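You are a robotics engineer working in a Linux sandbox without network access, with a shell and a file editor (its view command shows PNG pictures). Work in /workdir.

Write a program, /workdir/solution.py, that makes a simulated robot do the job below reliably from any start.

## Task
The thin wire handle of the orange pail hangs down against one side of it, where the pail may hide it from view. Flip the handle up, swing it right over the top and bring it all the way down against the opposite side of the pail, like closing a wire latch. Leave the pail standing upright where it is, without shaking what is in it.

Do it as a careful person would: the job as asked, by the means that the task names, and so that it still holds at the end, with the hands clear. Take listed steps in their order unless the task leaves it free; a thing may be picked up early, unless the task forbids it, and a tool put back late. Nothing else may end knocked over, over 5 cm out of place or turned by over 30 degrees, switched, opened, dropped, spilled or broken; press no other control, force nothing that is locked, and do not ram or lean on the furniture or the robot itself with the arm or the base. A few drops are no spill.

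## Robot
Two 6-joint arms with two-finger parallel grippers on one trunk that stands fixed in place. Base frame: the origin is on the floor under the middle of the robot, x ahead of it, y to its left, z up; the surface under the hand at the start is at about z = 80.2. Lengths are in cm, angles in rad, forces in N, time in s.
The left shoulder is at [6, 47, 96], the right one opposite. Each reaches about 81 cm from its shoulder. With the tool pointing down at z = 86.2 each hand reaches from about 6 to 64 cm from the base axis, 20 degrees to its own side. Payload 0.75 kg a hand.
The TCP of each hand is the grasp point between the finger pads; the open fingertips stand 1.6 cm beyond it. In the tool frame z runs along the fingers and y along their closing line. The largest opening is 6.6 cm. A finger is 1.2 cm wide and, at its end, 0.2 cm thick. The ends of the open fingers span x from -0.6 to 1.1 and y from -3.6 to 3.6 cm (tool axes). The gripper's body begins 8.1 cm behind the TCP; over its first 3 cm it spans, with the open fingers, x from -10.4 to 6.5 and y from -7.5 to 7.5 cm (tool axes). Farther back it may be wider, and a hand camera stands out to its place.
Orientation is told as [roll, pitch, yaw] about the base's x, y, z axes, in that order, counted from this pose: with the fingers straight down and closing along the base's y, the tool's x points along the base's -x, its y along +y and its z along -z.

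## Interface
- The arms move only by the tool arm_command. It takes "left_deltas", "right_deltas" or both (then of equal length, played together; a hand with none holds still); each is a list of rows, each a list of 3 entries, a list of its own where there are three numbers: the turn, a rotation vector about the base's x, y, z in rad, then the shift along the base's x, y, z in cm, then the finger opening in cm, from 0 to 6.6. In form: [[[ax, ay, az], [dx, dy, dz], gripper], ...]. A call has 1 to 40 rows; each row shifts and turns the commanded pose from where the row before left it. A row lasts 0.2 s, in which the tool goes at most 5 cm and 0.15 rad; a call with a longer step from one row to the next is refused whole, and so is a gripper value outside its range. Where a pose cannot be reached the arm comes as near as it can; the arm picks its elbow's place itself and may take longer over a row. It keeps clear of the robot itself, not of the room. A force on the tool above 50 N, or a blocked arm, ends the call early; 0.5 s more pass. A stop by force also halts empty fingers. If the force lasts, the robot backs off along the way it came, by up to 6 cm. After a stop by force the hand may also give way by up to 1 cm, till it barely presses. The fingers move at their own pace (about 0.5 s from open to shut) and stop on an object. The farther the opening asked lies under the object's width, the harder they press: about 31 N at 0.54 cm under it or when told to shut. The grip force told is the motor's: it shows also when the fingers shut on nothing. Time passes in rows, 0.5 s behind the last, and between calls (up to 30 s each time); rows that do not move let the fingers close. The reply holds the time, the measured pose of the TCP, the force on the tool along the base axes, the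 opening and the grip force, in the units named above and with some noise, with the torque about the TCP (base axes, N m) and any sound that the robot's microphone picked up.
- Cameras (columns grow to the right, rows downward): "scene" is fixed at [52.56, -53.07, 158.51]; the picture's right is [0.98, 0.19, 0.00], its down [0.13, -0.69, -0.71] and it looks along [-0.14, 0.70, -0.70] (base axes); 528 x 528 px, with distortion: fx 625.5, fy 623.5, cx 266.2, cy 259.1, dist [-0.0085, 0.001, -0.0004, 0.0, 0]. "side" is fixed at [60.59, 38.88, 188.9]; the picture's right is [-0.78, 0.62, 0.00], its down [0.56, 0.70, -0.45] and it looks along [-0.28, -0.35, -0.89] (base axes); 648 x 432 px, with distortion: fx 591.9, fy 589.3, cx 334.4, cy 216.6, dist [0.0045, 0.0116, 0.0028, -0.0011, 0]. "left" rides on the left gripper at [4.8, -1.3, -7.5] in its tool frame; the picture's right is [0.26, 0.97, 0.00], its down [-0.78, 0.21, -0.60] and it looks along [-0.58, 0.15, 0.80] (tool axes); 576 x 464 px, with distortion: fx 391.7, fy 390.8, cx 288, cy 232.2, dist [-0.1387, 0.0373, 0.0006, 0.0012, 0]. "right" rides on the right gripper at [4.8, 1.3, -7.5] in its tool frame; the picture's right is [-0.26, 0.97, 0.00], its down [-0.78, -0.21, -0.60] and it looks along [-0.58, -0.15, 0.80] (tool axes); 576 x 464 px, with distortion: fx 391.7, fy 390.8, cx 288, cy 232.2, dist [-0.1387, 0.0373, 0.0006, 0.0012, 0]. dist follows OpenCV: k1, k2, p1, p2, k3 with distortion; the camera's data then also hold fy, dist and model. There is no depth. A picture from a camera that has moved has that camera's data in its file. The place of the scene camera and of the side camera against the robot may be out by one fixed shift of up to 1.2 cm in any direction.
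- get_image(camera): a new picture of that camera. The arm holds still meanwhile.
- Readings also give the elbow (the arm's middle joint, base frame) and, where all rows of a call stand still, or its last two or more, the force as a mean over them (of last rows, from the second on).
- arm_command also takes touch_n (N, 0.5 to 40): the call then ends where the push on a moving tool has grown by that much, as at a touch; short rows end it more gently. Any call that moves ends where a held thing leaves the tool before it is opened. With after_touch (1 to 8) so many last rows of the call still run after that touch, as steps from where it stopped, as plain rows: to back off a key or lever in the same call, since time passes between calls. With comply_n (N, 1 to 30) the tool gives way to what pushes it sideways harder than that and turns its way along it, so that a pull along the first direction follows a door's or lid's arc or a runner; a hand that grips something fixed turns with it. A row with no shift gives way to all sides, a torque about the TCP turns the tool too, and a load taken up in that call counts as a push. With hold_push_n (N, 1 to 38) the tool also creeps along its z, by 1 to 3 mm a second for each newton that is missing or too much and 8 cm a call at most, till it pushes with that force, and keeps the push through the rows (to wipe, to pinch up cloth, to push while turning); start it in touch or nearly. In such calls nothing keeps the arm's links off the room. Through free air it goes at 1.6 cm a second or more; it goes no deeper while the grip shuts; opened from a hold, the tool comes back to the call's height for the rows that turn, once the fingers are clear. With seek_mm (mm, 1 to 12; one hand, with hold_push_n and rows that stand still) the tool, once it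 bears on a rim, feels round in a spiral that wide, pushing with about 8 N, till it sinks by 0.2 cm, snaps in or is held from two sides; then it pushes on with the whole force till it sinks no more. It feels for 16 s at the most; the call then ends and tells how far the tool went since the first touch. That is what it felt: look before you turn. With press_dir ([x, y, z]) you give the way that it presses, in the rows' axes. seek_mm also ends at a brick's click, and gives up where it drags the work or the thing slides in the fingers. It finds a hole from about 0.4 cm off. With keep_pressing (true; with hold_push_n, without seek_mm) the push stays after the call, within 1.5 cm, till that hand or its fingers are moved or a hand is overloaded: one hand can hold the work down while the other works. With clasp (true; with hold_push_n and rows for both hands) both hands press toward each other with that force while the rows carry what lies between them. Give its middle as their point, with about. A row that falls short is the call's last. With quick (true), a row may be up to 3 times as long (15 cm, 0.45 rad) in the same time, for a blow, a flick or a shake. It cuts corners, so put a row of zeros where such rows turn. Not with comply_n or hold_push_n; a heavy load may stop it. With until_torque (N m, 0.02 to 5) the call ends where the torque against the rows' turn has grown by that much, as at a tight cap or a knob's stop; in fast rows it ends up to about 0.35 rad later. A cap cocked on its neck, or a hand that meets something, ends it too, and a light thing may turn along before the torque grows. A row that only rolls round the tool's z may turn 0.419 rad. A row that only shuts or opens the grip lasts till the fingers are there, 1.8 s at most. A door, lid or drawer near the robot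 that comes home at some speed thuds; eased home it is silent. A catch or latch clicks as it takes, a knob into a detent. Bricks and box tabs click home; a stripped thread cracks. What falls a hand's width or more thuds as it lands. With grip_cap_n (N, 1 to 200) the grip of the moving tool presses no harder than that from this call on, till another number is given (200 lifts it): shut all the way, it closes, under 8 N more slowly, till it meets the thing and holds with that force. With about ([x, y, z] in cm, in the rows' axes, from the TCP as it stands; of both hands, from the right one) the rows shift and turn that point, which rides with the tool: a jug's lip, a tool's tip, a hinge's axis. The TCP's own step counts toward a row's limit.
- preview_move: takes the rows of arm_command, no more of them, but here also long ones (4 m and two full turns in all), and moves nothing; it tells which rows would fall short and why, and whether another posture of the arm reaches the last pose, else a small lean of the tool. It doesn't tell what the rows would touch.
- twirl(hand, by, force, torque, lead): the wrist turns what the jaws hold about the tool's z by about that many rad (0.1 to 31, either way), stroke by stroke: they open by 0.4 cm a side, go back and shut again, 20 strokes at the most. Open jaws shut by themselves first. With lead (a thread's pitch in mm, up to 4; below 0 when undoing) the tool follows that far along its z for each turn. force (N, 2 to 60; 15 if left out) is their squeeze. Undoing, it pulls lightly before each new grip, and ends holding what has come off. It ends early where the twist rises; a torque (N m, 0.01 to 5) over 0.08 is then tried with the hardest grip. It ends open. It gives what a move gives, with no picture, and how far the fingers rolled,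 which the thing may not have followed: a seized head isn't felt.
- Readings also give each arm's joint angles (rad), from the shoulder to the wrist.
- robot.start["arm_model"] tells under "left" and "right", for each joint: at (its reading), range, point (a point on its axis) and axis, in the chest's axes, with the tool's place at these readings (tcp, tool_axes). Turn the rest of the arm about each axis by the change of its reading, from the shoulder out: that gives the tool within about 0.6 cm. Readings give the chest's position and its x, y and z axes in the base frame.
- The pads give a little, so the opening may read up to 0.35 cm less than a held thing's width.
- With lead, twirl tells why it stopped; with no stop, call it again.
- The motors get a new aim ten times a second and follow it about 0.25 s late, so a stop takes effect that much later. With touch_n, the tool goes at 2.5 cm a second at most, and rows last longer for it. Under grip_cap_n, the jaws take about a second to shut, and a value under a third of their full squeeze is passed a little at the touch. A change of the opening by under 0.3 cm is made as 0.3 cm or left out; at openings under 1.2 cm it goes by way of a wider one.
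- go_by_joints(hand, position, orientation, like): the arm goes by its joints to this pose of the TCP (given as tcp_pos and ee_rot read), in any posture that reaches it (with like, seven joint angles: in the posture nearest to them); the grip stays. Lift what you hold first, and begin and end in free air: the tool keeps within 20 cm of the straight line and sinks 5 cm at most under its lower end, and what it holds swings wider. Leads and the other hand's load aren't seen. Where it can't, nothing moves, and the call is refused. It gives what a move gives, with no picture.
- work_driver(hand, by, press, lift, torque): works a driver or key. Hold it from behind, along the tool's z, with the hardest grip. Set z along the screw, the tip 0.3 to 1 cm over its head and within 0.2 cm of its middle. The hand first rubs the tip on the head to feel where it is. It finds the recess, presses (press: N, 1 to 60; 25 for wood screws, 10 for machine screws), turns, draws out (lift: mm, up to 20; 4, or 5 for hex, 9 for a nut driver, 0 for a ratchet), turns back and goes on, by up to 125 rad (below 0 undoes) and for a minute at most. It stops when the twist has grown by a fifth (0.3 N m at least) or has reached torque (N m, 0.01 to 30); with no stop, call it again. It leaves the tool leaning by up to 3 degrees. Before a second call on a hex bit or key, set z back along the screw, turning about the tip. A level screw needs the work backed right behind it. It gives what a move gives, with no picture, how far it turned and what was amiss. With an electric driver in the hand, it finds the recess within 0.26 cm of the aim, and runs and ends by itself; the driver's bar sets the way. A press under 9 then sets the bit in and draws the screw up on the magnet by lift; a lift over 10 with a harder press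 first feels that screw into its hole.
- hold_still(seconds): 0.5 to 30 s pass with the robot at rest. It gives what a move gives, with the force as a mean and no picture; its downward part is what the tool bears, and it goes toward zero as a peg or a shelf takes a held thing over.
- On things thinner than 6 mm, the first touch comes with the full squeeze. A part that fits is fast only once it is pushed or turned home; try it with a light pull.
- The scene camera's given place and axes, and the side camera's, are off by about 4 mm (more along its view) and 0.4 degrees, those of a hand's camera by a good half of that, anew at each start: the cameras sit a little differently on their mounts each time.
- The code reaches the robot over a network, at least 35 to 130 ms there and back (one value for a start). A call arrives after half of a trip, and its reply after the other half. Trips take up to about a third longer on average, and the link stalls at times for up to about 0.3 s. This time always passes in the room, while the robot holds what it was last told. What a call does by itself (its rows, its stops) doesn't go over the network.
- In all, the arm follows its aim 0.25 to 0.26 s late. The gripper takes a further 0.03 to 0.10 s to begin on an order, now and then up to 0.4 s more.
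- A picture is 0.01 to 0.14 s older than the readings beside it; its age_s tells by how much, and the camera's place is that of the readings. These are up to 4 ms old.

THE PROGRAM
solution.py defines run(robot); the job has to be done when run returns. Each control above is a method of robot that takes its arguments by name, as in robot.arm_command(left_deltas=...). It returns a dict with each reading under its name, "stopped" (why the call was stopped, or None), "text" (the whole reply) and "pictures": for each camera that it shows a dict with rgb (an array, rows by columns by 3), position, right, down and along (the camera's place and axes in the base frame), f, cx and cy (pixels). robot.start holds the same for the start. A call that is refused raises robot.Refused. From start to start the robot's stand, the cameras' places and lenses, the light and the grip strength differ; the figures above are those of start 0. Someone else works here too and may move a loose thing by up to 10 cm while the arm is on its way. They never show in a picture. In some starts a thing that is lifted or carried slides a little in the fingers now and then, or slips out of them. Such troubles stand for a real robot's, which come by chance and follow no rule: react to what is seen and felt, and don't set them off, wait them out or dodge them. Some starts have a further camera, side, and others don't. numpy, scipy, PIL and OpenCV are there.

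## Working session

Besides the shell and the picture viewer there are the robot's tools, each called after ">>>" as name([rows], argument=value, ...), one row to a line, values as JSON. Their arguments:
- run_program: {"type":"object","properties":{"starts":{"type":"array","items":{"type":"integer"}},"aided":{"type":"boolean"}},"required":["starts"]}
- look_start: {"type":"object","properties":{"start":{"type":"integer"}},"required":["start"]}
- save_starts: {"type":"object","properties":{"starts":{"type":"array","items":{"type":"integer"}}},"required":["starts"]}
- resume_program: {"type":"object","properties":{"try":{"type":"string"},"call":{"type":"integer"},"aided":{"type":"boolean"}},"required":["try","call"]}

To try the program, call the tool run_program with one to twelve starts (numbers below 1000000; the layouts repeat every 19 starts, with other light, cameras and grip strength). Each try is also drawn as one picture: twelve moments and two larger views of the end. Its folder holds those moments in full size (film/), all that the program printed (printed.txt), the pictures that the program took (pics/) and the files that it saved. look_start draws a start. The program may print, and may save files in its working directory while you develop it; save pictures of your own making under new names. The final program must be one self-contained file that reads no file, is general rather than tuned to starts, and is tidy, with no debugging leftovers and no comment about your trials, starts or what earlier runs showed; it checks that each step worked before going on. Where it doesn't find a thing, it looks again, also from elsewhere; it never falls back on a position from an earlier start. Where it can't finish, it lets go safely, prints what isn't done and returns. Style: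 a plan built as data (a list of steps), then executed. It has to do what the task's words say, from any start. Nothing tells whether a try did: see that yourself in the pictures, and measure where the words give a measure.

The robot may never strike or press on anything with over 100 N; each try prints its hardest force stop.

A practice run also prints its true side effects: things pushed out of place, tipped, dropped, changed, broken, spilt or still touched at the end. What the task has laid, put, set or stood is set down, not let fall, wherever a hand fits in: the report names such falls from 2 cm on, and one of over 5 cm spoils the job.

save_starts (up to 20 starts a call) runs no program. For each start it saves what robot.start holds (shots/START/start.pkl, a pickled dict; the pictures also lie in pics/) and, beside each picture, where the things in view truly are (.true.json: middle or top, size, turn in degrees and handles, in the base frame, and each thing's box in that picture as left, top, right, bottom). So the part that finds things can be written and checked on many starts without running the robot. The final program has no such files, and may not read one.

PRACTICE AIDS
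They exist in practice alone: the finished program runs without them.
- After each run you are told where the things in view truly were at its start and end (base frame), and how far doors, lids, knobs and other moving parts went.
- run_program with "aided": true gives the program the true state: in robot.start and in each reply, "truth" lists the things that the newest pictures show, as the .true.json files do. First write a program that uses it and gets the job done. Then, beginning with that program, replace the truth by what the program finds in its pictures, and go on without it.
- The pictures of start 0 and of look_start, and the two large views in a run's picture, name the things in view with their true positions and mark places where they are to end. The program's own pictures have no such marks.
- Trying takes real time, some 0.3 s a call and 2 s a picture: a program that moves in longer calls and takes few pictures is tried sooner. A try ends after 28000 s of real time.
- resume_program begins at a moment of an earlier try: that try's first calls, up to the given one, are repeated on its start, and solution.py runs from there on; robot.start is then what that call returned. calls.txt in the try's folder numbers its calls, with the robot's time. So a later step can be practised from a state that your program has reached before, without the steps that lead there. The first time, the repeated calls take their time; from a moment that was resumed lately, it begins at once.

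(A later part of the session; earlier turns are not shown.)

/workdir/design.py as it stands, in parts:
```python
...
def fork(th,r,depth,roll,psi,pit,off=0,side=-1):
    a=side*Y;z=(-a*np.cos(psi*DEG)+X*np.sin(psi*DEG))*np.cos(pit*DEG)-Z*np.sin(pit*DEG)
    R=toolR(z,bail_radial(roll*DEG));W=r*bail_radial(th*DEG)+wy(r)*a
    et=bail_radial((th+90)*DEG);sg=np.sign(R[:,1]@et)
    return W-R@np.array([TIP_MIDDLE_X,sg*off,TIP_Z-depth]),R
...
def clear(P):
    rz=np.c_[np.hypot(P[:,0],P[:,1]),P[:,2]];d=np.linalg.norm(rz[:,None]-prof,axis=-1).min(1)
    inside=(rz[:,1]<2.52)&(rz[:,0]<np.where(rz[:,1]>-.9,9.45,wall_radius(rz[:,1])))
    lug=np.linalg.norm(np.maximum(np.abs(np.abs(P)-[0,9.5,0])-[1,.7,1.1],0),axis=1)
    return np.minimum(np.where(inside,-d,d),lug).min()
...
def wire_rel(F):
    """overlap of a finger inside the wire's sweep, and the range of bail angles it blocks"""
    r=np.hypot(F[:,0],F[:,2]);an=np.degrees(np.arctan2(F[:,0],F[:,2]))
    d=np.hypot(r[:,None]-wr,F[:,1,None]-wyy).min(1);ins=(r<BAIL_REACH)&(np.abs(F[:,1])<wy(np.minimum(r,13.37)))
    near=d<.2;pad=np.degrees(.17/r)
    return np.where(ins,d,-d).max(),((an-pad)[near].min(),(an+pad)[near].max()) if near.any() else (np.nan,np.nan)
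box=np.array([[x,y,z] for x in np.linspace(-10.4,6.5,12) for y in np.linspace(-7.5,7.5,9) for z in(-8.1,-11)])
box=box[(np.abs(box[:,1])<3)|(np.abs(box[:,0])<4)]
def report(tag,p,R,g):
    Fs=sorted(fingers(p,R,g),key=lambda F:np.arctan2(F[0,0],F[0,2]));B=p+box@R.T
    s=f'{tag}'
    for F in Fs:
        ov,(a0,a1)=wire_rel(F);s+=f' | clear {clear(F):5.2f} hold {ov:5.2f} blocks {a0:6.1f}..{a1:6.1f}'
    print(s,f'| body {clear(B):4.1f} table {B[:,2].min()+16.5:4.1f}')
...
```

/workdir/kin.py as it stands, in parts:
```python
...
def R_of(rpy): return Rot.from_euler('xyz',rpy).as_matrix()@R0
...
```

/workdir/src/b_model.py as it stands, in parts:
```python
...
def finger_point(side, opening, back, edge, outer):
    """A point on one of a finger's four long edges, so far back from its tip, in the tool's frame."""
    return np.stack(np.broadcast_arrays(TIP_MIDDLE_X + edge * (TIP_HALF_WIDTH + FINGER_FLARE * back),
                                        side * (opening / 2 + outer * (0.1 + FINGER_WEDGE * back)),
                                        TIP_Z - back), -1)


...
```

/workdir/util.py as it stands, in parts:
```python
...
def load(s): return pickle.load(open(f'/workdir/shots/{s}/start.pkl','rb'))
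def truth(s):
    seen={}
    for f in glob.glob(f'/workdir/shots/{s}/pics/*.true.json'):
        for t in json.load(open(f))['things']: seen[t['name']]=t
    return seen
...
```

```bash
cd /workdir && cat src/e_arm.py design.py path_eval.py rec.py util.py kin.py; cat solution.py | tail -120
```

```text
# ---------------------------------------------------------------- the arm

FINGERS_DOWN = np.diag([-1.0, 1.0, -1.0])   # the tool's axes at roll = pitch = yaw = 0
TURN_LENGTH = 15.0                          # cm of travel that count as much as a turn of 1 rad
ROW_SHIFT, ROW_TURN, CALL_ROWS = 4.0, 0.13, 40
MOST_LAG = 5 * DEG


class Arm:
    """One arm, moved in joint space.

    A joint with friction stops short of its command by a lag that depends on the
    way it last moved.  Both lags are learnt from the readings and added in advance.
    """

    def __init__(self, robot, name):
        self.robot, self.name = robot, name
        model = robot.start["arm_model"][name]
        chest, chest_axes = np.array(robot.start["chest position"]), np.array(robot.start["chest axes"])
        self.start_joints = np.array(model["at"])
        self.limits = np.array(model["range"]).T
        self.pivots = chest + np.array(model["point"]) @ chest_axes
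        self.joint_axes = np.array(model["axis"]) @ chest_axes
        self.start_tool = (chest + np.array(model["tcp"]) @ chest_axes,
                           Rotation.from_matrix((np.array(model["tool_axes"]) @ chest_axes).T).as_matrix())
        self.shoulder = self.pivots[1]
        self.lags = np.zeros((2, len(self.start_joints)))       # going down, going up
        self.heading = np.zeros(len(self.start_joints), int)
        self._read(robot.start)
        self.command = self.tool

    def _read(self, reply):
        orientation = Rotation.from_euler("xyz", reply[self.name + "_ee_rot"]).as_matrix() @ FINGERS_DOWN
        self.tool = np.array(reply[self.name + "_tcp_pos"]), orientation
        self.opening = reply[self.name + "_opening"]
        self.joints = self.solve(self.tool, reply[self.name + "_joint angles"])[0]

    def forward(self, joints):
        """The tool's pose at these joint angles, and its Jacobian."""
        turn, shift, pivots, axes = np.eye(3), np.zeros(3), [], []
        turns = rotation(self.joint_axes * (joints - self.start_joints)[:, None])
        for pivot, axis, own in zip(self.pivots, self.joint_axes, turns):
            pivots.append(turn @ pivot + shift)
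            axes.append(turn @ axis)
            shift, turn = shift + turn @ (pivot - own @ pivot), turn @ own
        tcp = turn @ self.start_tool[0] + shift
        jacobian = np.hstack([np.cross(axes, tcp - pivots), TURN_LENGTH * np.array(axes)]).T
        return (tcp, turn @ self.start_tool[1]), jacobian

    def solve(self, pose, near):
        """Joint angles for a pose in the posture of near, and by how much they miss it."""
        joints = np.array(near, float)
        for _ in range(60):
            (tcp, axes), jacobian = self.forward(joints)
            miss = np.r_[pose[0] - tcp, TURN_LENGTH * rotation_vector(pose[1] @ axes.T)]
            if np.linalg.norm(miss) < 0.005:
                break
            change = jacobian.T @ np.linalg.solve(jacobian @ jacobian.T + 0.5 * np.eye(6), miss)
            joints = np.clip(joints + change / max(1, np.abs(change).max() / 0.3), *self.limits)
        return joints, np.linalg.norm(miss)

    def move(self, goal, opening, speed):
        """Go straight in joint space to goal, at about speed cm a second."""
        start, every = self.joints, np.arange(len(goal))
        self.heading = np.where(np.abs(goal - start) > 0.04 * DEG, goal > start, self.heading)
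        lag = self.lags[self.heading, every]
        tcp, axes = self.forward(goal)[0]
        length = max(np.linalg.norm(tcp - self.tool[0]),
                     TURN_LENGTH * np.linalg.norm(rotation_vector(axes @ self.tool[1].T)))
        progress = np.linspace(0, 1, int(length / (0.2 * speed)) + 2)
        if length > 4:
            progress = (1 - np.cos(np.pi * progress)) / 2
        self._send([self.forward(start + lag + part * (goal - start))[0] for part in progress], opening)
        learnt = np.clip(lag + 0.8 * (goal - self.joints), -MOST_LAG, MOST_LAG)
        self.lags[self.heading, every] = learnt

    def _send(self, poses, opening):
        rows = []
        for tcp, axes in poses:
            shift, turn = tcp - self.command[0], rotation_vector(axes @ self.command[1].T)
            count = int(max(np.linalg.norm(shift) / ROW_SHIFT, np.linalg.norm(turn) / ROW_TURN)) + 1
            rows += [[(turn / count).tolist(), (shift / count).tolist(), float(opening)]] * count
            self.command = tcp, axes
        for first in range(0, len(rows), CALL_ROWS):
            reply = self.robot.arm_command(**{self.name + "_deltas": rows[first:first + CALL_ROWS]})
            self._read(reply)
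            if reply["stopped"]:
                self.command = self.tool
                raise Trouble(f"the {self.name} arm was stopped: {reply['stopped']}")

    def reach(self, pose, opening, speed, within, near=None):
        """Bring the tool to a pose, and correct it till it is within that many cm."""
        goal, miss = self.solve(pose, self.joints if near is None else near)
        if miss > 0.3:
            raise Trouble(f"the {self.name} arm cannot reach there")
        for _ in range(5):
            self.move(goal, opening, speed)
            off = np.linalg.norm(self.tool[0] - pose[0])
            if off < within:
                return
        if off > within + 0.5:
            raise Trouble(f"the {self.name} hand stays {off:.1f} cm off its goal")


from util import *
from sol import *
from kin import Kin,toolR
np.set_printoptions(precision=2,suppress=True,linewidth=170)
def wy(r): return BAIL_HALF_WIDTH*np.sqrt(1-(r/BAIL_REACH)**(2/BAIL_FULLNESS))
def fork(th,r,depth,roll,psi,pit,off=0,side=-1):
    a=side*Y;z=(-a*np.cos(psi*DEG)+X*np.sin(psi*DEG))*np.cos(pit*DEG)-Z*np.sin(pit*DEG)
    R=toolR(z,bail_radial(roll*DEG));W=r*bail_radial(th*DEG)+wy(r)*a
    et=bail_radial((th+90)*DEG);sg=np.sign(R[:,1]@et)
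    return W-R@np.array([TIP_MIDDLE_X,sg*off,TIP_Z-depth]),R
b,e,o=np.meshgrid(np.linspace(0,6,41),np.linspace(-1,1,11),[0,1],indexing='ij')
def fingers(p,R,g): return [p+finger_point(s,g,b.ravel(),e.ravel(),o.ravel())@R.T for s in(-1,1)]
prof=np.array([(wall_radius(z),z) for z in np.arange(-16.5,-0.9,.1)]+[(9.45,z) for z in np.arange(-.9,1.9,.1)]+[(9.55,z) for z in np.arange(1.9,2.6,.1)]+[(r,2.52) for r in np.arange(0,9.5,.1)])
def clear(P):
    rz=np.c_[np.hypot(P[:,0],P[:,1]),P[:,2]];d=np.linalg.norm(rz[:,None]-prof,axis=-1).min(1)
    inside=(rz[:,1]<2.52)&(rz[:,0]<np.where(rz[:,1]>-.9,9.45,wall_radius(rz[:,1])))
    lug=np.linalg.norm(np.maximum(np.abs(np.abs(P)-[0,9.5,0])-[1,.7,1.1],0),axis=1)
    return np.minimum(np.where(inside,-d,d),lug).min()
ph=np.linspace(.02,np.pi-.02,300);wr,wyy=BAIL_REACH*np.sin(ph)**BAIL_FULLNESS,BAIL_HALF_WIDTH*np.cos(ph)
def wire_rel(F):
    """overlap of a finger inside the wire's sweep, and the range of bail angles it blocks"""
    r=np.hypot(F[:,0],F[:,2]);an=np.degrees(np.arctan2(F[:,0],F[:,2]))
    d=np.hypot(r[:,None]-wr,F[:,1,None]-wyy).min(1);ins=(r<BAIL_REACH)&(np.abs(F[:,1])<wy(np.minimum(r,13.37)))
    near=d<.2;pad=np.degrees(.17/r)
    return np.where(ins,d,-d).max(),((an-pad)[near].min(),(an+pad)[near].max()) if near.any() else (np.nan,np.nan)
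box=np.array([[x,y,z] for x in np.linspace(-10.4,6.5,12) for y in np.linspace(-7.5,7.5,9) for z in(-8.1,-11)])
box=box[(np.abs(box[:,1])<3)|(np.abs(box[:,0])<4)]
def report(tag,p,R,g):
    Fs=sorted(fingers(p,R,g),key=lambda F:np.arctan2(F[0,0],F[0,2]));B=p+box@R.T
    s=f'{tag}'
    for F in Fs:
        ov,(a0,a1)=wire_rel(F);s+=f' | clear {clear(F):5.2f} hold {ov:5.2f} blocks {a0:6.1f}..{a1:6.1f}'
    print(s,f'| body {clear(B):4.1f} table {B[:,2].min()+16.5:4.1f}')
if __name__=='__main__':
    for psi in(0,15,30):
        for pit in(15,):
            for r in(6.5,8,9.5):
                report(f'psi {psi} pit {pit} r {r}',*fork(139,r,.6,118,psi,pit,.65),3)
    for psi in(-20,-10,0,15):
        for r in(6.5,8,9.5):
            report(f'end psi {psi} r {r}',*fork(-139,r,.7,-125,psi,15,-1.1),3)
    for s in range(19):
        d=load(s);t=truth(s)['wire bail'];pv=np.array(t['pivot']);side=1 if pv[1]>0 else -1;Rz=rotation(Z*np.arctan2(t['axis'][0],-t['axis'][1]))
        out=[]
        for psi in(0,10,20,30,40):
            p,R=fork(90,10,2,90,psi,15,0,side);out.append(np.linalg.norm(pv+Rz@(p-20*R[:,2])-[6,47*side,96]))
        print(s,np.array(out).round(),end=' ')
from design import *
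T=np.array([(139,7.3,.75,118,20,2.6,.55),(130,8.3,1.1,114,20,2.4,.7),(115,9.5,1.6,105,20,2.2,.7),(90,10.3,1.9,90,20,2.0,.7),(45,10.3,2.2,45,17,1.6,.5),(10,10.3,2.2,10,12,1.3,.3),(-10,10.3,2.2,-10,9,1.3,-.3),(-45,10.3,1.9,-45,4,1.6,-.5),(-90,10.3,1.4,-90,0,2,-.7),(-115,9.5,1.2,-110,-5,2.2,-.8),(-130,8.3,1.0,-120,-5,2.4,-.9),(-139,7.3,.8,-125,-5,2.6,-.9)])
for th in list(range(139,60,-7))+[40,0,-40]+list(range(-62,-140,-7)):
    w=[np.interp(-th,-T[:,0],c) for c in T.T]
    report(f'{th:4d}',*fork(*w[:5],18,w[6]),w[5])
import pickle as _pickle
class Rec:
    def __init__(s,robot): s._r=robot;s.log=[];s.start=robot.start;s.Refused=robot.Refused
    def __getattr__(s,n):
        def f(**k):
            r=getattr(s._r,n)(**k);s.log.append((n,k,r));return r
        return f
    def note(s,*a): s.log.append(('note',a,None))
    def save(s): _pickle.dump((s.start,s.log),open('log.pkl','wb'))
import pickle, json, glob, numpy as np, cv2
from PIL import Image, ImageDraw
def load(s): return pickle.load(open(f'/workdir/shots/{s}/start.pkl','rb'))
def truth(s):
    seen={}
    for f in glob.glob(f'/workdir/shots/{s}/pics/*.true.json'):
        for t in json.load(open(f))['things']: seen[t['name']]=t
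    return seen
def project(p,P):
    P=np.asarray(P,float)-np.asarray(p['position'])
    x=P@np.asarray(p['right']);y=P@np.asarray(p['down']);z=P@np.asarray(p['along'])
    x=x/z;y=y/z
    k1,k2,p1,p2,k3=p.get('dist',[0]*5)
    r2=x*x+y*y;k=1+k1*r2+k2*r2*r2+k3*r2**3
    xd=x*k+2*p1*x*y+p2*(r2+2*x*x);yd=y*k+p1*(r2+2*y*y)+2*p2*x*y
    return np.stack([p['f']*xd+p['cx'],p.get('fy',p['f'])*yd+p['cy']],-1)
def crop(p,c,half,size):
    u=project(p,c); d=np.dot(np.array(c)-p['position'],p['along']); h=half*p['f']/d
    s=size/(2*h)
    M=np.array([[s,0,size/2-s*u[0]],[0,s,size/2-s*u[1]]])
    return cv2.warpAffine(p['rgb'],M,(size,size),flags=cv2.INTER_CUBIC),M
import numpy as np
from scipy.spatial.transform import Rotation as Rot
R0=np.diag([-1.,1,-1])
def rotv(v): return Rot.from_rotvec(v).as_matrix()
def logR(R): return Rot.from_matrix(R).as_rotvec()
def R_of(rpy): return Rot.from_euler('xyz',rpy).as_matrix()@R0
def rpy_of(R): return Rot.from_matrix(R@R0).as_euler('xyz')
def unit(v): v=np.asarray(v,float); return v/np.linalg.norm(v)
class Kin:
    def __init__(s,start,hand):
        m=start['arm_model'][hand]
        A=np.array(start['chest axes']).T; c=np.array(start['chest position'])
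        s.at=np.array(m['at']); s.rng=np.array(m['range'])
        s.pts=np.array(m['point'])@A.T+c; s.ax=np.array(m['axis'])@A.T
        s.tcp=A@np.array(m['tcp'])+c; s.R=Rot.from_matrix(A@np.array(m['tool_axes']).T).as_matrix()
    def fk(s,q):
        R=np.eye(3);t=np.zeros(3);P=[];W=[]
        for p,a,d in zip(s.pts,s.ax,np.asarray(q)-s.at):
            P.append(R@p+t);W.append(R@a)
            Q=rotv(a*d);t=t+R@(p-Q@p);R=R@Q
        return R@s.tcp+t,R@s.R,np.array(P),np.array(W)
    def ik(s,p,R,q,lim=True):
        q=np.array(q,float)
        for i in range(100):
            pp,RR,P,W=s.fk(q)
            e=np.r_[p-pp,20*logR(R@RR.T)]
            if np.linalg.norm(e)<0.01:break
            J=np.r_[np.cross(W,pp-P).T,20*W.T]
            dq=J.T@np.linalg.solve(J@J.T+1.0*np.eye(6),e)
            q+=dq*min(1,0.3/np.abs(dq).max())
            if lim:q=np.clip(q,s.rng[:,0],s.rng[:,1])
            else: q[:4]=np.clip(q[:4],s.rng[:4,0],s.rng[:4,1])
        return q,np.linalg.norm(e)
def toolR(z,x):
    z=unit(z);x=np.asarray(x,float);x=unit(x-z*(x@z));return np.c_[x,np.cross(z,x),z]
import numpy as np
from scipy.spatial.transform import Rotation as Rot
R0=np.diag([-1.,1,-1])
def rotv(v): return Rot.from_rotvec(v).as_matrix()
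def logR(R): return Rot.from_matrix(R).as_rotvec()
def R_of(rpy): return Rot.from_euler('xyz',rpy).as_matrix()@R0
def rpy_of(R): return Rot.from_matrix(R@R0).as_euler('xyz')
def unit(v): v=np.asarray(v,float); return v/np.linalg.norm(v)
class Kin:
    def __init__(s,start,hand):
        m=start['arm_model'][hand]
        A=np.array(start['chest axes']).T; c=np.array(start['chest position'])
        s.at=np.array(m['at']); s.rng=np.array(m['range'])
        s.pts=np.array(m['point'])@A.T+c; s.ax=np.array(m['axis'])@A.T
        s.tcp=A@np.array(m['tcp'])+c; s.R=Rot.from_matrix(A@np.array(m['tool_axes']).T).as_matrix()
    def fk(s,q):
        R=np.eye(3);t=np.zeros(3);P=[];W=[]
        for p,a,d in zip(s.pts,s.ax,np.asarray(q)-s.at):
            P.append(R@p+t);W.append(R@a)
            Q=rotv(a*d);t=t+R@(p-Q@p);R=R@Q
        return R@s.tcp+t,R@s.R,np.array(P),np.array(W)
    def ik(s,p,R,q,lim=True):
        q=np.array(q,float)
        for i in range(100):
            pp,RR,P,W=s.fk(q)
            e=np.r_[p-pp,20*logR(R@RR.T)]
            if np.linalg.norm(e)<0.01:break
            J=np.r_[np.cross(W,pp-P).T,20*W.T]
            dq=J.T@np.linalg.solve(J@J.T+1.0*np.eye(6),e)
            q+=dq*min(1,0.3/np.abs(dq).max())
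            if lim:q=np.clip(q,s.rng[:,0],s.rng[:,1])
            else: q[:4]=np.clip(q[:4],s.rng[:4,0],s.rng[:4,1])
        return q,np.linalg.norm(e)
def toolR(z,x):
    z=unit(z);x=np.asarray(x,float);x=unit(x-z*(x@z));return np.c_[x,np.cross(z,x),z]
import pickle as _pickle
class Rec:
    def __init__(s,robot): s._r=robot;s.log=[];s.start=robot.start;s.Refused=robot.Refused
    def __getattr__(s,n):
        def f(**k):
            r=getattr(s._r,n)(**k);s.log.append((n,k,r));return r
        return f
    def note(s,*a): s.log.append(('note',a,None))
    def save(s): _pickle.dump((s.start,s.log),open('log.pkl','wb'))
Z=np.array([0,0,1.])
def run(robot):
    robot=Rec(robot)
    try: main(robot)
    finally: robot.save()
def main(robot):
    np.set_printoptions(precision=2,suppress=True,linewidth=150)
    st=robot.start
    t=[x for x in st['truth'] if x['name']=='wire bail'][0]
    pv=np.array(t['pivot']);a=unit(t['axis']);u=np.cross(Z,a)
    hand='right' if pv[1]<0 else 'left'
    if hand=='left':a=-a
    K=Kin(st,hand)
    def pose(th,roll,r,w,psi=20,pit=15):
        ps,pi_=np.radians([psi,pit]);z=(-a*np.cos(ps)+u*np.sin(ps))*np.cos(pi_)-Z*np.sin(pi_)
        T,T2=np.radians([th,roll])
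        return pv+r*(np.sin(T)*u+np.cos(T)*Z)+w*a,toolR(z,np.sin(T2)*u+np.cos(T2)*Z)
    def meas(r): return np.array(r[hand+'_tcp_pos']),R_of(r[hand+'_ee_rot'])
    def snap(cams=None):
        for c in cams or [hand]: robot.get_image(camera=c)
    p,R=pose(0,0,16,22,20,30)
    q,e=K.ik(p,R,[0.3,0.7,0,1.2,1.2,1.2,1.2]);print(q,e)
    r=robot.go_by_joints(hand=hand,position=list(p),orientation=list(rpy_of(R)),like=list(q))
    cmd=[p,R];robot.note('cmd',p,R)
    def go(p,R,g=6.6,v=2.):
        dp=p-cmd[0];w=logR(R@cmd[1].T)
        n=int(max(np.linalg.norm(dp)/v,np.linalg.norm(w)/0.12))+1
        r=robot.arm_command(**{hand+'_deltas':[[list(w/n),list(dp/n),g]]*n})
        cmd[:]=p,R;robot.note('cmd',p,R)
        if r['stopped']:print(r['text'])
        return r
    snap([hand,'scene'])
    for arg in [(45,45,14,20),(90,90,10,22),(139,110,7,22),(139,110,7,15),(139,110,7,22),(45,45,14,17),(0,0,12,16),(-45,-45,12,18),(-100,-90,9,20,0,15),(-139,-110,7,18,10,15),(-139,-110,7,15,10,15)]:
        go(*pose(*arg));snap()
    for th in list(range(-139,140,7))+list(range(139,-140,-7)):
        go(*pose(th,np.interp(th,[-139,-90,90,139],[-110,-90,90,110]),9,17),2.5)
    robot.hold_still(seconds=3)
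    p,R=pose(-139,-110,9,17)
    for d in (Z,a,u):
        for k in list(range(1,9))+list(range(7,-1,-1)):
            go(p+0.5*k*d,R,2.5)
```

View /workdir/start0/pics/000_scene.png

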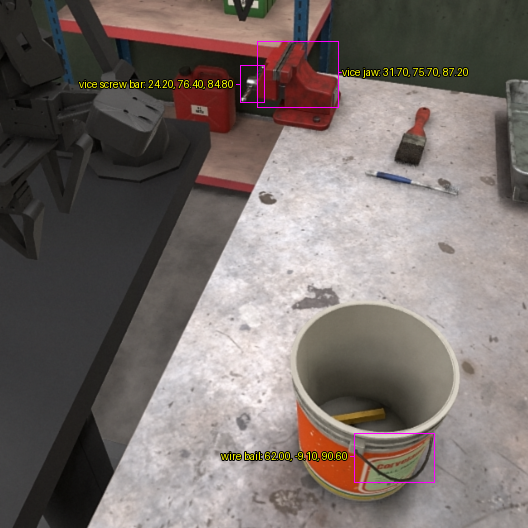

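```bash
cd /workdir && ls runs runs/*/ && cat t7.py && cat t6.py && python3 -c "
from util import *
d=load(0);print(d.keys());print(d['arm_model']['right']);print({k:list(v.keys()) for k,v in d['pictures'].items()});print(truth(0))"
```

```text
runs:
002_start0
003_start1
003_start13
003_start15

runs/002_start0/:
calls.txt
film
film.png
log.pkl
pics
printed.txt
solution.py

runs/003_start1/:
calls.txt
film
film.png
log.pkl
pics
printed.txt
solution.py

runs/003_start13/:
calls.txt
film
film.png
log.pkl
pics
printed.txt
solution.py

runs/003_start15/:
calls.txt
film
film.png
log.pkl
pics
printed.txt
solution.py
from util import *
from sol import *
from kin import R_of
import time
np.set_printoptions(precision=2,suppress=True,linewidth=170)
FX=[]
for s in range(19):
    d=load(s);t=truth(s)['wire bail'];pv=np.array(t['pivot']);ty=np.degrees(np.arctan2(t['axis'][0],-t['axis'][1]))
    for c in d['pictures']:
        tool=(np.array(d[c+'_tcp_pos']),R_of(d[c+'_ee_rot'])) if c in('left','right') else None
        v=View(d['pictures'][c],tool);t0=time.time();f=find_pail(v)
        if f is None:
            if tool is None:print(s,c,None)
            continue
        yaws=np.arange(-180,180,3.);e=scan_wire([(v,f.state)],YAW,yaws*DEG);k=e.argmax();far=np.abs((yaws-yaws[k]+180)%360-180)>20
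        print(s,c.ljust(5),f.state[:3]-pv,f.body,f.band,round(f.share,2),'yaw err',round(yaws[k]-ty),e[k].round(),e[far].max().round(),round(time.time()-t0,1))
        if tool is None:FX.append((s,c,f.state,pv,ty))
pickle.dump(FX,open('fx.pkl','wb'))
from util import *
from sol import *
from kin import R_of
np.set_printoptions(precision=2,suppress=True,linewidth=170)
out=[];ims=[]
for s in range(19):
    d=load(s);row=[]
    for h in('left','right'):
        tool=(np.array(d[h+'_tcp_pos']),R_of(d[h+'_ee_rot']));v=View(d['pictures'][h],tool,d[h+'_opening'])
        sh=fit_mount(v);print(s,h,sh,end=' | ')
        if sh is not None:out.append(sh)
        v=View(d['pictures'][h],tool,d[h+'_opening'],sh if sh is not None else np.zeros(3));im=d['pictures'][h]['rgb'].copy()
        im[v.clear==0]=im[v.clear==0]//2+np.array([0,0,90],np.uint8)
        for q in v.project(tool[0]+finger_outline(6.6).points@tool[1].T):cv2.circle(im,(int(q[0]*16),int(q[1]*16)),16,(0,255,0),-1,cv2.LINE_AA,4)
        ims.append(im)
print();print(np.mean(out,0),np.std(out,0))
Image.fromarray(np.vstack([np.hstack(ims[i:i+3]) for i in (0,3)])).save('viz/z.png')
dict_keys(['stopped', 'text', 'time', 'left_tcp_pos', 'left_ee_rot', 'left_ft_force', 'left_moment', 'left_opening', 'left_finger_force', 'left_joint angles', 'left_elbow', 'right_tcp_pos', 'right_ee_rot', 'right_ft_force', 'right_moment', 'right_opening', 'right_finger_force', 'right_joint angles', 'right_elbow', 'chest position', 'chest axes', 'pictures', 'arm_model'])
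{'at': [1.03795, 0.25621, 0.0, 0.70599, 0.00227, 2.18358, 1.03795], 'range': [[-3.05433, 3.05433], [-1.81514, 1.22173], [0.0, 0.0], [0.03491, 3.10669], [-3.05433, 3.05433], [-1.8326, 2.19911], [-3.05433, 3.05433]], 'point': [[6.0, -47.0, -4.81], [6.0, -47.0, 0.0], [6.0, -47.0, 0.0], [12.79, -35.49, 27.51], [21.12, -21.35, 38.95], [25.29, -14.29, 44.66], [25.25, -14.32, 34.19]], 'axis': [[0.0, 0.0, 1.0], [-0.8614, 0.508, 0.0], [0.0, 0.0, 0.0], [-0.8614, 0.508, 0.0], [0.4168, 0.7067, 0.5717], [-0.862, 0.5069, 0.0018], [-0.0037, -0.0027, -1.0]], 'slides': [False, False, False, False, False, False, False], 'tcp': [25.23, -14.34, 24.69], 'tool_axes': [[-1.0, -0.0005, 0.0029], [-0.0005, 1.0, -0.0027], [-0.0029, -0.0027, -1.0]]}
{'scene': ['position', 'right', 'down', 'along', 'f', 'cx', 'cy', 'fy', 'dist', 'model', 'age_s', 'rgb'], 'right': ['position', 'right', 'down', 'along', 'f', 'cx', 'cy', 'fy', 'dist', 'model', 'age_s', 'rgb'], 'left': ['position', 'right', 'down', 'along', 'f', 'cx', 'cy', 'fy', 'dist', 'model', 'age_s', 'rgb'], 'side': ['position', 'right', 'down', 'along', 'f', 'cx', 'cy', 'fy', 'dist', 'model', 'age_s', 'rgb']}
{'wire bail': {'name': 'wire bail', 'centre': [62.0, -9.1, 90.6], 'handles': [[65.4, -9.4, 86.6]], 'moves': 'turns', 'axis': [-0.08, -1.0, 0.0], 'pivot': [56.7, -8.7, 96.7], 'now': -139.0, 'shut_open': [139.0, 0.0]}, 'vice jaw': {'name': 'vice jaw', 'centre': [31.7, 75.7, 87.2], 'moves': 'slides', 'axis': [-1.0, 0.08, 0.0], 'now': 0.0, 'shut_open': [0.0, 8.0], 'box': [516, 90, 591, 192]}, 'vice screw bar': {'name': 'vice screw bar', 'centre': [24.2, 76.4, 84.8], 'handles': [[24.0, 76.4, 84.8]], 'moves': 'turns', 'axis': [-1.0, 0.08, 0.0], 'pivot': [25.8, 76.2, 84.8], 'now': 0.0, 'shut_open': [0.0, 200.0], 'box': [533, 52, 588, 114]}}
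```

```bash
cd /workdir && cat > path_eval.py <<'E'
from design import *
T=np.array([(139,7.3,.8,116,15,2.6,.5),(130,8.3,1.2,108,15,2.6,.55),(115,9.5,1.8,95,15,2.5,.55),(90,10.3,2.3,72,15,2.4,.55),(45,10.3,2.5,35,13,2,.5),(10,10.3,2.5,8,10,1.5,.3),(-10,10.3,2.5,-10,8,1.5,-.3),(-45,10.3,2.3,-42,4,1.8,-.5),(-90,10.3,1.9,-82,0,2.2,-.7),(-115,9.5,1.5,-104,-5,2.3,-.7),(-130,8.3,1.1,-117,-5,2.5,-.8),(-139,7.3,.8,-125,-5,2.6,-.9)])
import sys
for extra in(0,10,20):
  print('extra',extra)
  for th in [139,135,130,122,115,103,90,70,45]+([0,-45,-70,-90,-103,-115,-122,-130,-135,-139] if extra==0 else []):
    w=[np.interp(-th,-T[:,0],c) for c in T.T];w[4]+=extra
    report(f'{th:4d}',*fork(*w[:5],18,w[6]),w[5])
E
python3 path_eval.py
python3 - <<'E'
import pickle,numpy as np
from kin import R_of
np.set_printoptions(precision=3,suppress=True,linewidth=170)
for run in('002_start0','003_start13'):
    st,log=pickle.load(open(f'/workdir/runs/{run}/log.pkl','rb'))
    last=None
    for n,k,r in log:
        if n in('arm_command','go_by_joints'):last=r
        if n=='get_image' and k['camera'] in('left','right'):
            h=k['camera'];p=r['pictures'][h];R=R_of(last[h+'_ee_rot'])
            print(R.T@(np.array(p['position'])-last[h+'_tcp_pos']),R.T@p['along'],p['age_s'])
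E
```

```text
extra 0
 139 | clear  0.88 hold  1.41 blocks  109.7.. 127.6 | clear  0.89 hold  0.60 blocks  141.3.. 151.7 | body  4.6 table  6.5
 135 | clear  0.92 hold  1.58 blocks  104.8.. 124.0 | clear  0.98 hold  0.68 blocks  137.2.. 147.9 | body  4.1 table  6.5
 130 | clear  1.04 hold  1.76 blocks   98.4.. 119.2 | clear  1.16 hold  0.75 blocks  132.1.. 142.4 | body  3.5 table  6.7
 122 | clear  1.31 hold  1.93 blocks   88.0.. 111.5 | clear  1.59 hold  0.83 blocks  124.1.. 134.2 | body  2.8 table  7.4
 115 | clear  1.24 hold  2.01 blocks   79.2.. 104.7 | clear  2.04 hold  0.87 blocks  117.4.. 126.8 | body  2.2 table  8.3
 103 | clear  1.22 hold  2.10 blocks   65.4..  93.6 | clear  2.66 hold  0.92 blocks  105.7.. 114.6 | body  1.9 table  9.6
  90 | clear  0.99 hold  2.18 blocks   54.9..  81.6 | clear  2.48 hold  1.00 blocks   92.7.. 101.6 | body  1.8 table 11.5
  70 | clear  1.24 hold  2.35 blocks   37.4..  62.5 | clear  1.89 hold  1.32 blocks   71.9..  81.2 | body  3.0 table 15.1
  45 | clear  4.40 hold  2.57 blocks   18.5..  38.8 | clear  3.17 hold  1.77 blocks   45.9..  55.8 | body  4.7 table 16.8
   0 | clear  6.52 hold  2.52 blocks  -14.7..  -2.4 | clear  6.55 hold  2.30 blocks    2.8..  12.5 | body  7.2 table 18.7
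 -45 | clear  3.19 hold  2.14 blocks  -55.1.. -45.8 | clear  4.63 hold  2.39 blocks  -39.1.. -26.5 | body  7.0 table 17.8
 -70 | clear  1.29 hold  1.74 blocks  -79.3.. -70.5 | clear  1.52 hold  2.26 blocks  -63.2.. -47.9 | body  5.9 table 15.2
 -90 | clear  1.91 hold  1.44 blocks  -99.1.. -90.6 | clear  1.30 hold  2.11 blocks  -82.1.. -64.3 | body  4.8 table 12.1
-103 | clear  2.30 hold  1.24 blocks -112.5..-104.1 | clear  1.33 hold  1.99 blocks  -94.3.. -75.4 | body  4.2 table 10.2
-115 | clear  1.85 hold  1.09 blocks -124.8..-116.5 | clear  1.65 hold  1.85 blocks -105.5.. -86.4 | body  3.8 table  8.1
-122 | clear  1.46 hold  1.02 blocks -132.1..-123.4 | clear  1.45 hold  1.80 blocks -111.0.. -92.1 | body  4.2 table  7.4
-130 | clear  1.07 hold  0.93 blocks -140.2..-131.3 | clear  1.17 hold  1.68 blocks -117.2.. -99.1 | body  4.7 table  6.8
-135 | clear  0.91 hold  0.85 blocks -145.3..-135.9 | clear  1.04 hold  1.57 blocks -120.6..-103.4 | body  5.1 table  6.8
-139 | clear  0.84 hold  0.78 blocks -149.3..-139.8 | clear  0.97 hold  1.45 blocks -123.2..-106.4 | body  5.5 table  6.9
extra 10
 139 | clear  1.04 hold  1.27 blocks  109.5.. 128.8 | clear  0.89 hold  0.62 blocks  140.9.. 153.3 | body  3.4 table  6.5
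 135 | clear  1.10 hold  1.43 blocks  103.5.. 125.1 | clear  1.02 hold  0.66 blocks  136.8.. 148.7 | body  3.0 table  6.5
 130 | clear  1.24 hold  1.60 blocks   95.8.. 120.2 | clear  1.27 hold  0.69 blocks  131.7.. 143.0 | body  2.4 table  6.8
 122 | clear  1.18 hold  1.74 blocks   82.5.. 112.3 | clear  1.79 hold  0.69 blocks  123.9.. 134.8 | body  1.7 table  7.5
 115 | clear  1.09 hold  1.81 blocks   74.6.. 105.0 | clear  2.30 hold  0.65 blocks  117.3.. 127.2 | body  0.8 table  8.2
 103 | clear  0.98 hold  1.95 blocks   65.8..  93.7 | clear  2.89 hold  0.62 blocks  105.9.. 114.6 | body  0.5 table  9.5
  90 | clear  0.66 hold  2.07 blocks   55.9..  81.6 | clear  2.65 hold  0.63 blocks   92.5.. 101.4 | body  0.4 table 11.5
  70 | clear  1.34 hold  2.13 blocks   36.0..  62.7 | clear  2.22 hold  0.94 blocks   71.0..  81.1 | body  1.4 table 14.6
  45 | clear  4.34 hold  2.41 blocks   12.2..  39.4 | clear  3.23 hold  1.43 blocks   45.0..  55.6 | body  3.5 table 16.6
extra 20
 139 | clear  1.23 hold  1.10 blocks  108.2.. 130.8 | clear  0.91 hold  0.63 blocks  140.8.. 156.1 | body  1.9 table  6.5
 135 | clear  1.31 hold  1.26 blocks  100.7.. 127.3 | clear  1.10 hold  0.62 blocks  136.5.. 151.4 | body  1.4 table  6.6
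 130 | clear  1.17 hold  1.41 blocks   88.4.. 122.5 | clear  1.41 hold  0.59 blocks  131.6.. 145.3 | body  0.9 table  6.8
 122 | clear  0.89 hold  1.59 blocks   76.8.. 113.8 | clear  1.94 hold  0.50 blocks  124.0.. 136.1 | body  0.0 table  7.6
 115 | clear  0.76 hold  1.80 blocks   75.7.. 105.6 | clear  2.32 hold  0.45 blocks  117.5.. 128.3 | body -0.6 table  8.0
 103 | clear  0.27 hold  2.08 blocks   66.0..  93.6 | clear  2.70 hold  0.41 blocks  105.9.. 114.6 | body -0.5 table  9.4
  90 | clear  0.23 hold  2.30 blocks   55.6..  81.6 | clear  2.53 hold  0.41 blocks   91.8.. 101.1 | body -0.8 table 11.6
  70 | clear  1.46 hold  2.18 blocks   36.9..  62.9 | clear  2.27 hold  0.56 blocks   69.4..  80.9 | body  0.4 table 14.1
  45 | clear  4.26 hold  2.21 blocks   12.9..  40.0 | clear  3.32 hold  1.07 blocks   43.4..  55.6 | body  2.2 table 16.4Traceback (most recent call last):
  File "<stdin>", line 7, in <module>
ValueError: too many values to unpack (expected 3)
```

View /workdir/runs/003_start1/film.png

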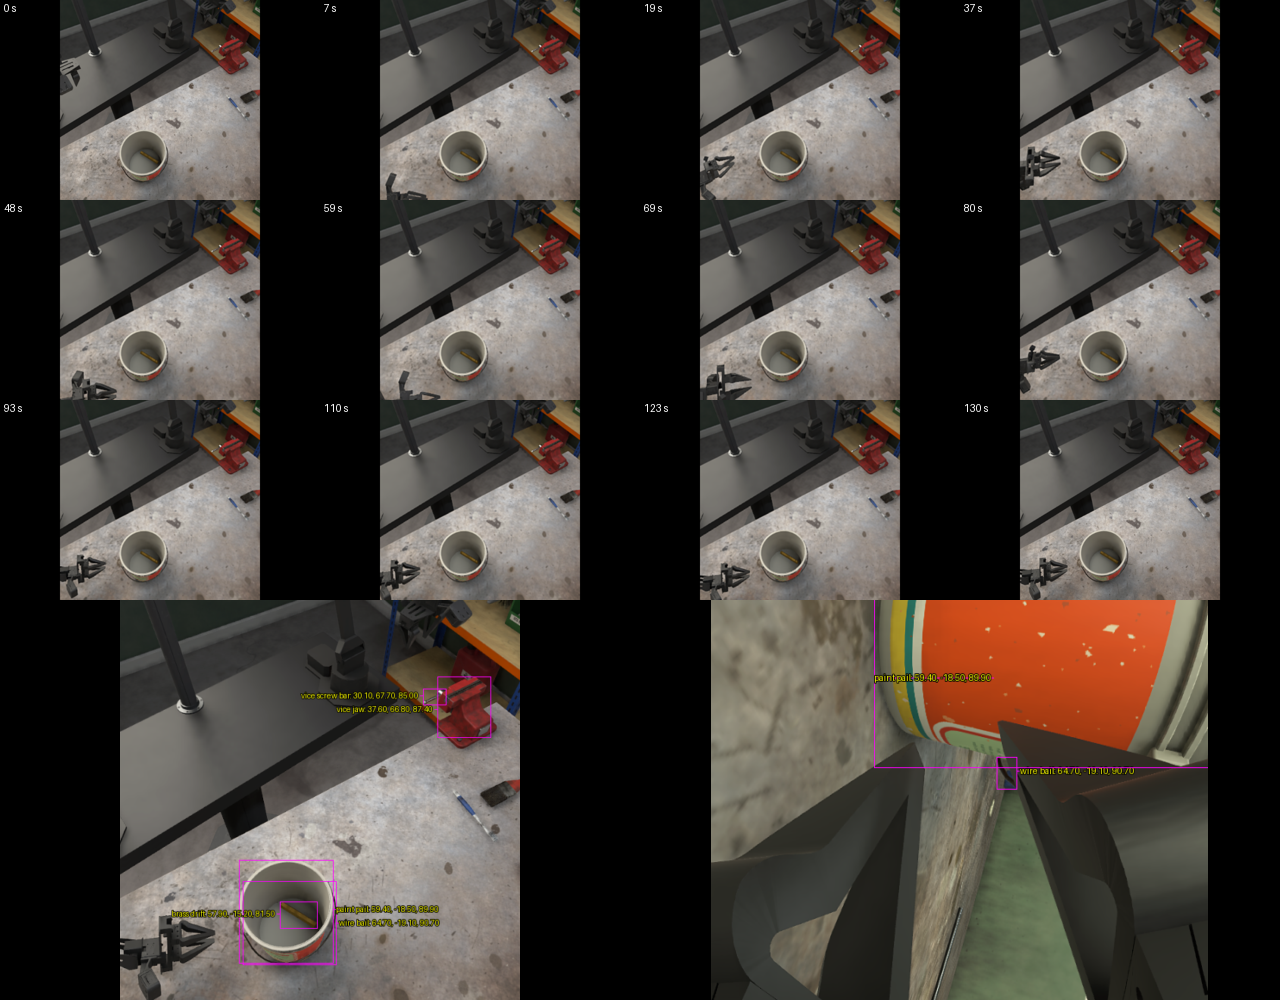

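```bash
cd /workdir && python3 - <<'E'
import pickle,numpy as np
from kin import R_of
np.set_printoptions(precision=3,suppress=True,linewidth=170)
for run in('003_start1','003_start13'):
    st,log=pickle.load(open(f'/workdir/runs/{run}/log.pkl','rb'))
    last=None
    for n,k,r in log:
        if n in('arm_command','go_by_joints'):last=r
        if n=='get_image' and k['camera'] in('left','right'):
            h=k['camera'];p=r['pictures'][h];R=R_of(last[h+'_ee_rot'])
            print(R.T@(np.array(p['position'])-last[h+'_tcp_pos']),R.T@p['along'],p['age_s'])
print(last['text'])
E
cat > opt.py <<'E'
from design import *
from scipy.optimize import minimize
import design
b,e,o=np.meshgrid(np.linspace(0,5,21),np.linspace(-1,1,5),[0,1],indexing='ij')
def fingers(p,R,g): return [p+finger_point(s,g,b.ravel(),e.ravel(),o.ravel())@R.T for s in(-1,1)]
def margins(th,r,depth,roll,psi,pit,g,off):
    p,R=fork(th,r,depth,roll,psi,pit,off)
    Fs=sorted(fingers(p,R,g),key=lambda F:np.arctan2(F[0,0],F[0,2]));B=p+box@R.T
    c=min(clear(F) for F in Fs);h=[wire_rel(F)[0] for F in Fs]
    return c,h[0],h[1],clear(B),np.linalg.norm(np.array([59,-2,96.5])+p-20*R[:,2]-[6,-47,96])
if __name__=='__main__':
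  for th in(115,90,65):
    for psi in(0,15,30):
      for r in(6,7.5,9,10.3):
        best=None
        for depth in np.arange(.6,3,.2):
          for roll in (th-25,th-12,th):
            for pit in(5,18):
              m=margins(th,r,depth,roll,psi,pit,2.2,.6);s=min(m[0],m[1],m[2],m[3]-.5)
              if best is None or s>best[0]:best=(s,depth,roll,pit,np.array(m))
        print(th,psi,r,np.round(best[:4],2),best[4],flush=True)
E
time python3 opt.py
```

```text
[ 4.78   1.182 -7.508] [-0.575 -0.153  0.804] 0.044
[ 4.839  1.151 -7.465] [-0.576 -0.155  0.802] 0.027
[ 4.811  1.144 -7.504] [-0.576 -0.153  0.803] 0.027
[ 4.777  1.179 -7.531] [-0.576 -0.154  0.802] 0.04
[ 4.798  1.126 -7.487] [-0.576 -0.154  0.803] 0.033
[ 4.835  1.178 -7.529] [-0.576 -0.154  0.803] 0.046
[ 4.866  1.079 -7.528] [-0.577 -0.15   0.803] 0.043
[ 4.806  1.135 -7.536] [-0.576 -0.154  0.803] 0.03
[ 4.815  1.07  -7.518] [-0.578 -0.151  0.802] 0.03
[ 4.797  1.097 -7.52 ] [-0.575 -0.152  0.804] 0.029
[ 4.788  1.11  -7.49 ] [-0.577 -0.154  0.802] 0.042
[ 4.81  1.15 -7.5 ] [-0.577 -0.154  0.802] 0.023
[ 4.817  1.174 -7.501] [-0.577 -0.154  0.802] 0.118
[ 4.816  1.161 -7.549] [-0.577 -0.153  0.803] 0.117
[ 4.818  1.223 -7.538] [-0.578 -0.154  0.802] 0.112
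[ 4.788  1.254 -7.514] [-0.578 -0.154  0.801] 0.109
[ 4.831  1.15  -7.46 ] [-0.577 -0.152  0.803] 0.115
[ 4.818  1.142 -7.521] [-0.578 -0.15   0.802] 0.111
[ 4.87   1.067 -7.513] [-0.578 -0.149  0.802] 0.123
[ 4.867  1.086 -7.527] [-0.577 -0.153  0.802] 0.129
[ 4.832  1.053 -7.525] [-0.577 -0.15   0.803] 0.124
[ 4.812  1.111 -7.509] [-0.575 -0.153  0.804] 0.13
[ 4.803  1.128 -7.485] [-0.578 -0.151  0.802] 0.123
[ 4.844  1.173 -7.489] [-0.575 -0.153  0.804] 0.139
time: 138.6
left_tcp_pos: [30.01, 46.98, 115.77]
left_ee_rot: [0.001, 0.007, 0.002]
left_ft_force: [0.0, 1.4, 0.6]
left_moment: [-0.01, 0.04, -0.03]
left_opening: 6.6
left_finger_force: 0.1
left_joint angles: [0.002, -0.337, 0.0, 1.587, -0.003, 1.899, 0.002]
left_elbow: [1.7, 47.01, 126.3]
right_tcp_pos: [43.11, -18.43, 88.7]
right_ee_rot: [1.251, -0.389, -0.218]
right_ft_force: [11.4, 3.3, -9.1]
right_moment: [-0.47, 0.1, -0.12]
right_opening: 2.52
right_finger_force: 0.0
right_joint angles: [0.332, 0.431, 0.0, 2.206, 2.044, 0.997, -1.513]
right_elbow: [23.01, -41.2, 120.79]
right joints allow a turn about the tool's z of: [4.538, -1.396]
chest position: [-0.0, 0.02, 96.0]
chest axes: [[1.0, 0.0, 0.0], [0.0, 1.0, 0.0], [0.0, 0.0, 1.0]]
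115 0 6 [  0.86   0.8  115.     5.  ] [ 0.92  0.98  0.86  8.01 60.16]
115 0 7.5 [  1.18   1.2  115.     5.  ] [ 1.18  1.34  1.25  7.04 61.7 ]
115 0 9 [  1.45   1.6  103.     5.  ] [ 1.46  1.83  1.45  5.79 63.19]
115 0 10.3 [  1.55   2.   103.     5.  ] [ 1.61  1.97  1.55  4.35 64.72]
115 15 6 [  0.99   1.   115.     5.  ] [ 1.    0.99  1.13  6.2  55.3 ]
115 15 7.5 [  1.25   1.4  115.     5.  ] [ 1.26  1.25  1.4   4.88 56.96]
115 15 9 [  1.52   2.   103.     5.  ] [ 1.56  1.78  1.52  3.1  58.69]
115 15 10.3 [  1.24   2.2  103.     5.  ] [ 1.97  1.61  1.29  1.74 60.24]
115 30 6 [  0.98   1.4  115.     5.  ] [ 1.01  0.98  1.4   3.95 51.59]
115 30 7.5 [  1.28   1.8  103.     5.  ] [ 1.28  1.43  1.37  2.4  53.24]
115 30 9 [  0.97   1.4  103.     5.  ] [ 1.91  1.1   0.97  1.52 54.49]
115 30 10.3 [  0.5   0.6 103.    5. ] [ 2.35  0.76  0.57  1.   55.34]
90 0 6 [ 0.73  0.8  90.    5.  ] [ 0.73  0.98  0.85  8.23 60.49]
90 0 7.5 [ 1.05  1.   90.    5.  ] [ 1.05  1.18  1.06  7.51 62.12]
90 0 9 [ 1.33  1.4  90.    5.  ] [ 1.33  1.47  1.39  6.32 63.87]
90 0 10.3 [ 1.56  1.8  90.    5.  ] [ 1.64  1.61  1.56  4.92 65.49]
90 15 6 [ 0.76  0.8  90.    5.  ] [ 0.76  1.03  0.89  6.46 55.54]
90 15 7.5 [ 1.07  1.2  90.    5.  ] [ 1.07  1.31  1.19  5.17 57.33]
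90 15 9 [ 1.44  1.8  90.    5.  ] [ 1.44  1.55  1.46  3.42 59.31]
90 15 10.3 [ 1.33  2.2  90.    5.  ] [ 1.92  1.43  1.38  1.83 61.07]
90 30 6 [ 0.85  0.8  90.    5.  ] [ 0.85  1.02  0.86  4.48 51.52]
90 30 7.5 [ 1.18  1.6  90.    5.  ] [ 1.18  1.38  1.25  2.48 53.71]
90 30 9 [ 0.9  1.6 78.   5. ] [ 1.15  1.52  0.9   1.41 55.3 ]
90 30 10.3 [ 0.41  0.6  78.    5.  ] [ 1.59  1.07  0.46  0.91 56.1 ]
65 0 6 [ 0.81  0.8  53.    5.  ] [ 0.82  1.03  0.81  8.44 59.81]
65 0 7.5 [ 1.01  1.   53.    5.  ] [ 1.01  1.28  1.01  7.79 61.36]
65 0 9 [ 1.25  1.4  40.    5.  ] [ 1.28  1.85  1.25  6.75 62.97]
65 0 10.3 [ 1.53  2.   40.    5.  ] [ 1.54  2.31  1.53  5.27 64.59]
65 15 6 [ 0.83  1.   65.   18.  ] [ 0.89  1.67  0.83  7.04 56.21]
65 15 7.5 [ 1.07  1.4  53.   18.  ] [ 1.09  2.09  1.07  6.01 57.85]
65 15 9 [ 1.35  2.   40.    5.  ] [ 1.35  2.41  1.35  4.02 58.58]
65 15 10.3 [ 1.54  2.6  65.    5.  ] [ 1.58  1.8   1.59  2.04 60.52]
65 30 6 [ 0.86  1.   65.    5.  ] [ 0.9   1.53  0.86  4.98 51.16]
65 30 7.5 [ 1.16  2.   53.    5.  ] [ 1.16  2.27  1.25  3.05 53.38]
65 30 9 [ 1.24  2.4  65.   18.  ] [ 1.55  2.16  1.24  1.76 56.69]
65 30 10.3 [ 0.79  2.2  53.   18.  ] [ 1.99  2.05  0.8   1.29 58.03]
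real	0m20.926s
user	0m16.879s
sys	0m4.165s
```

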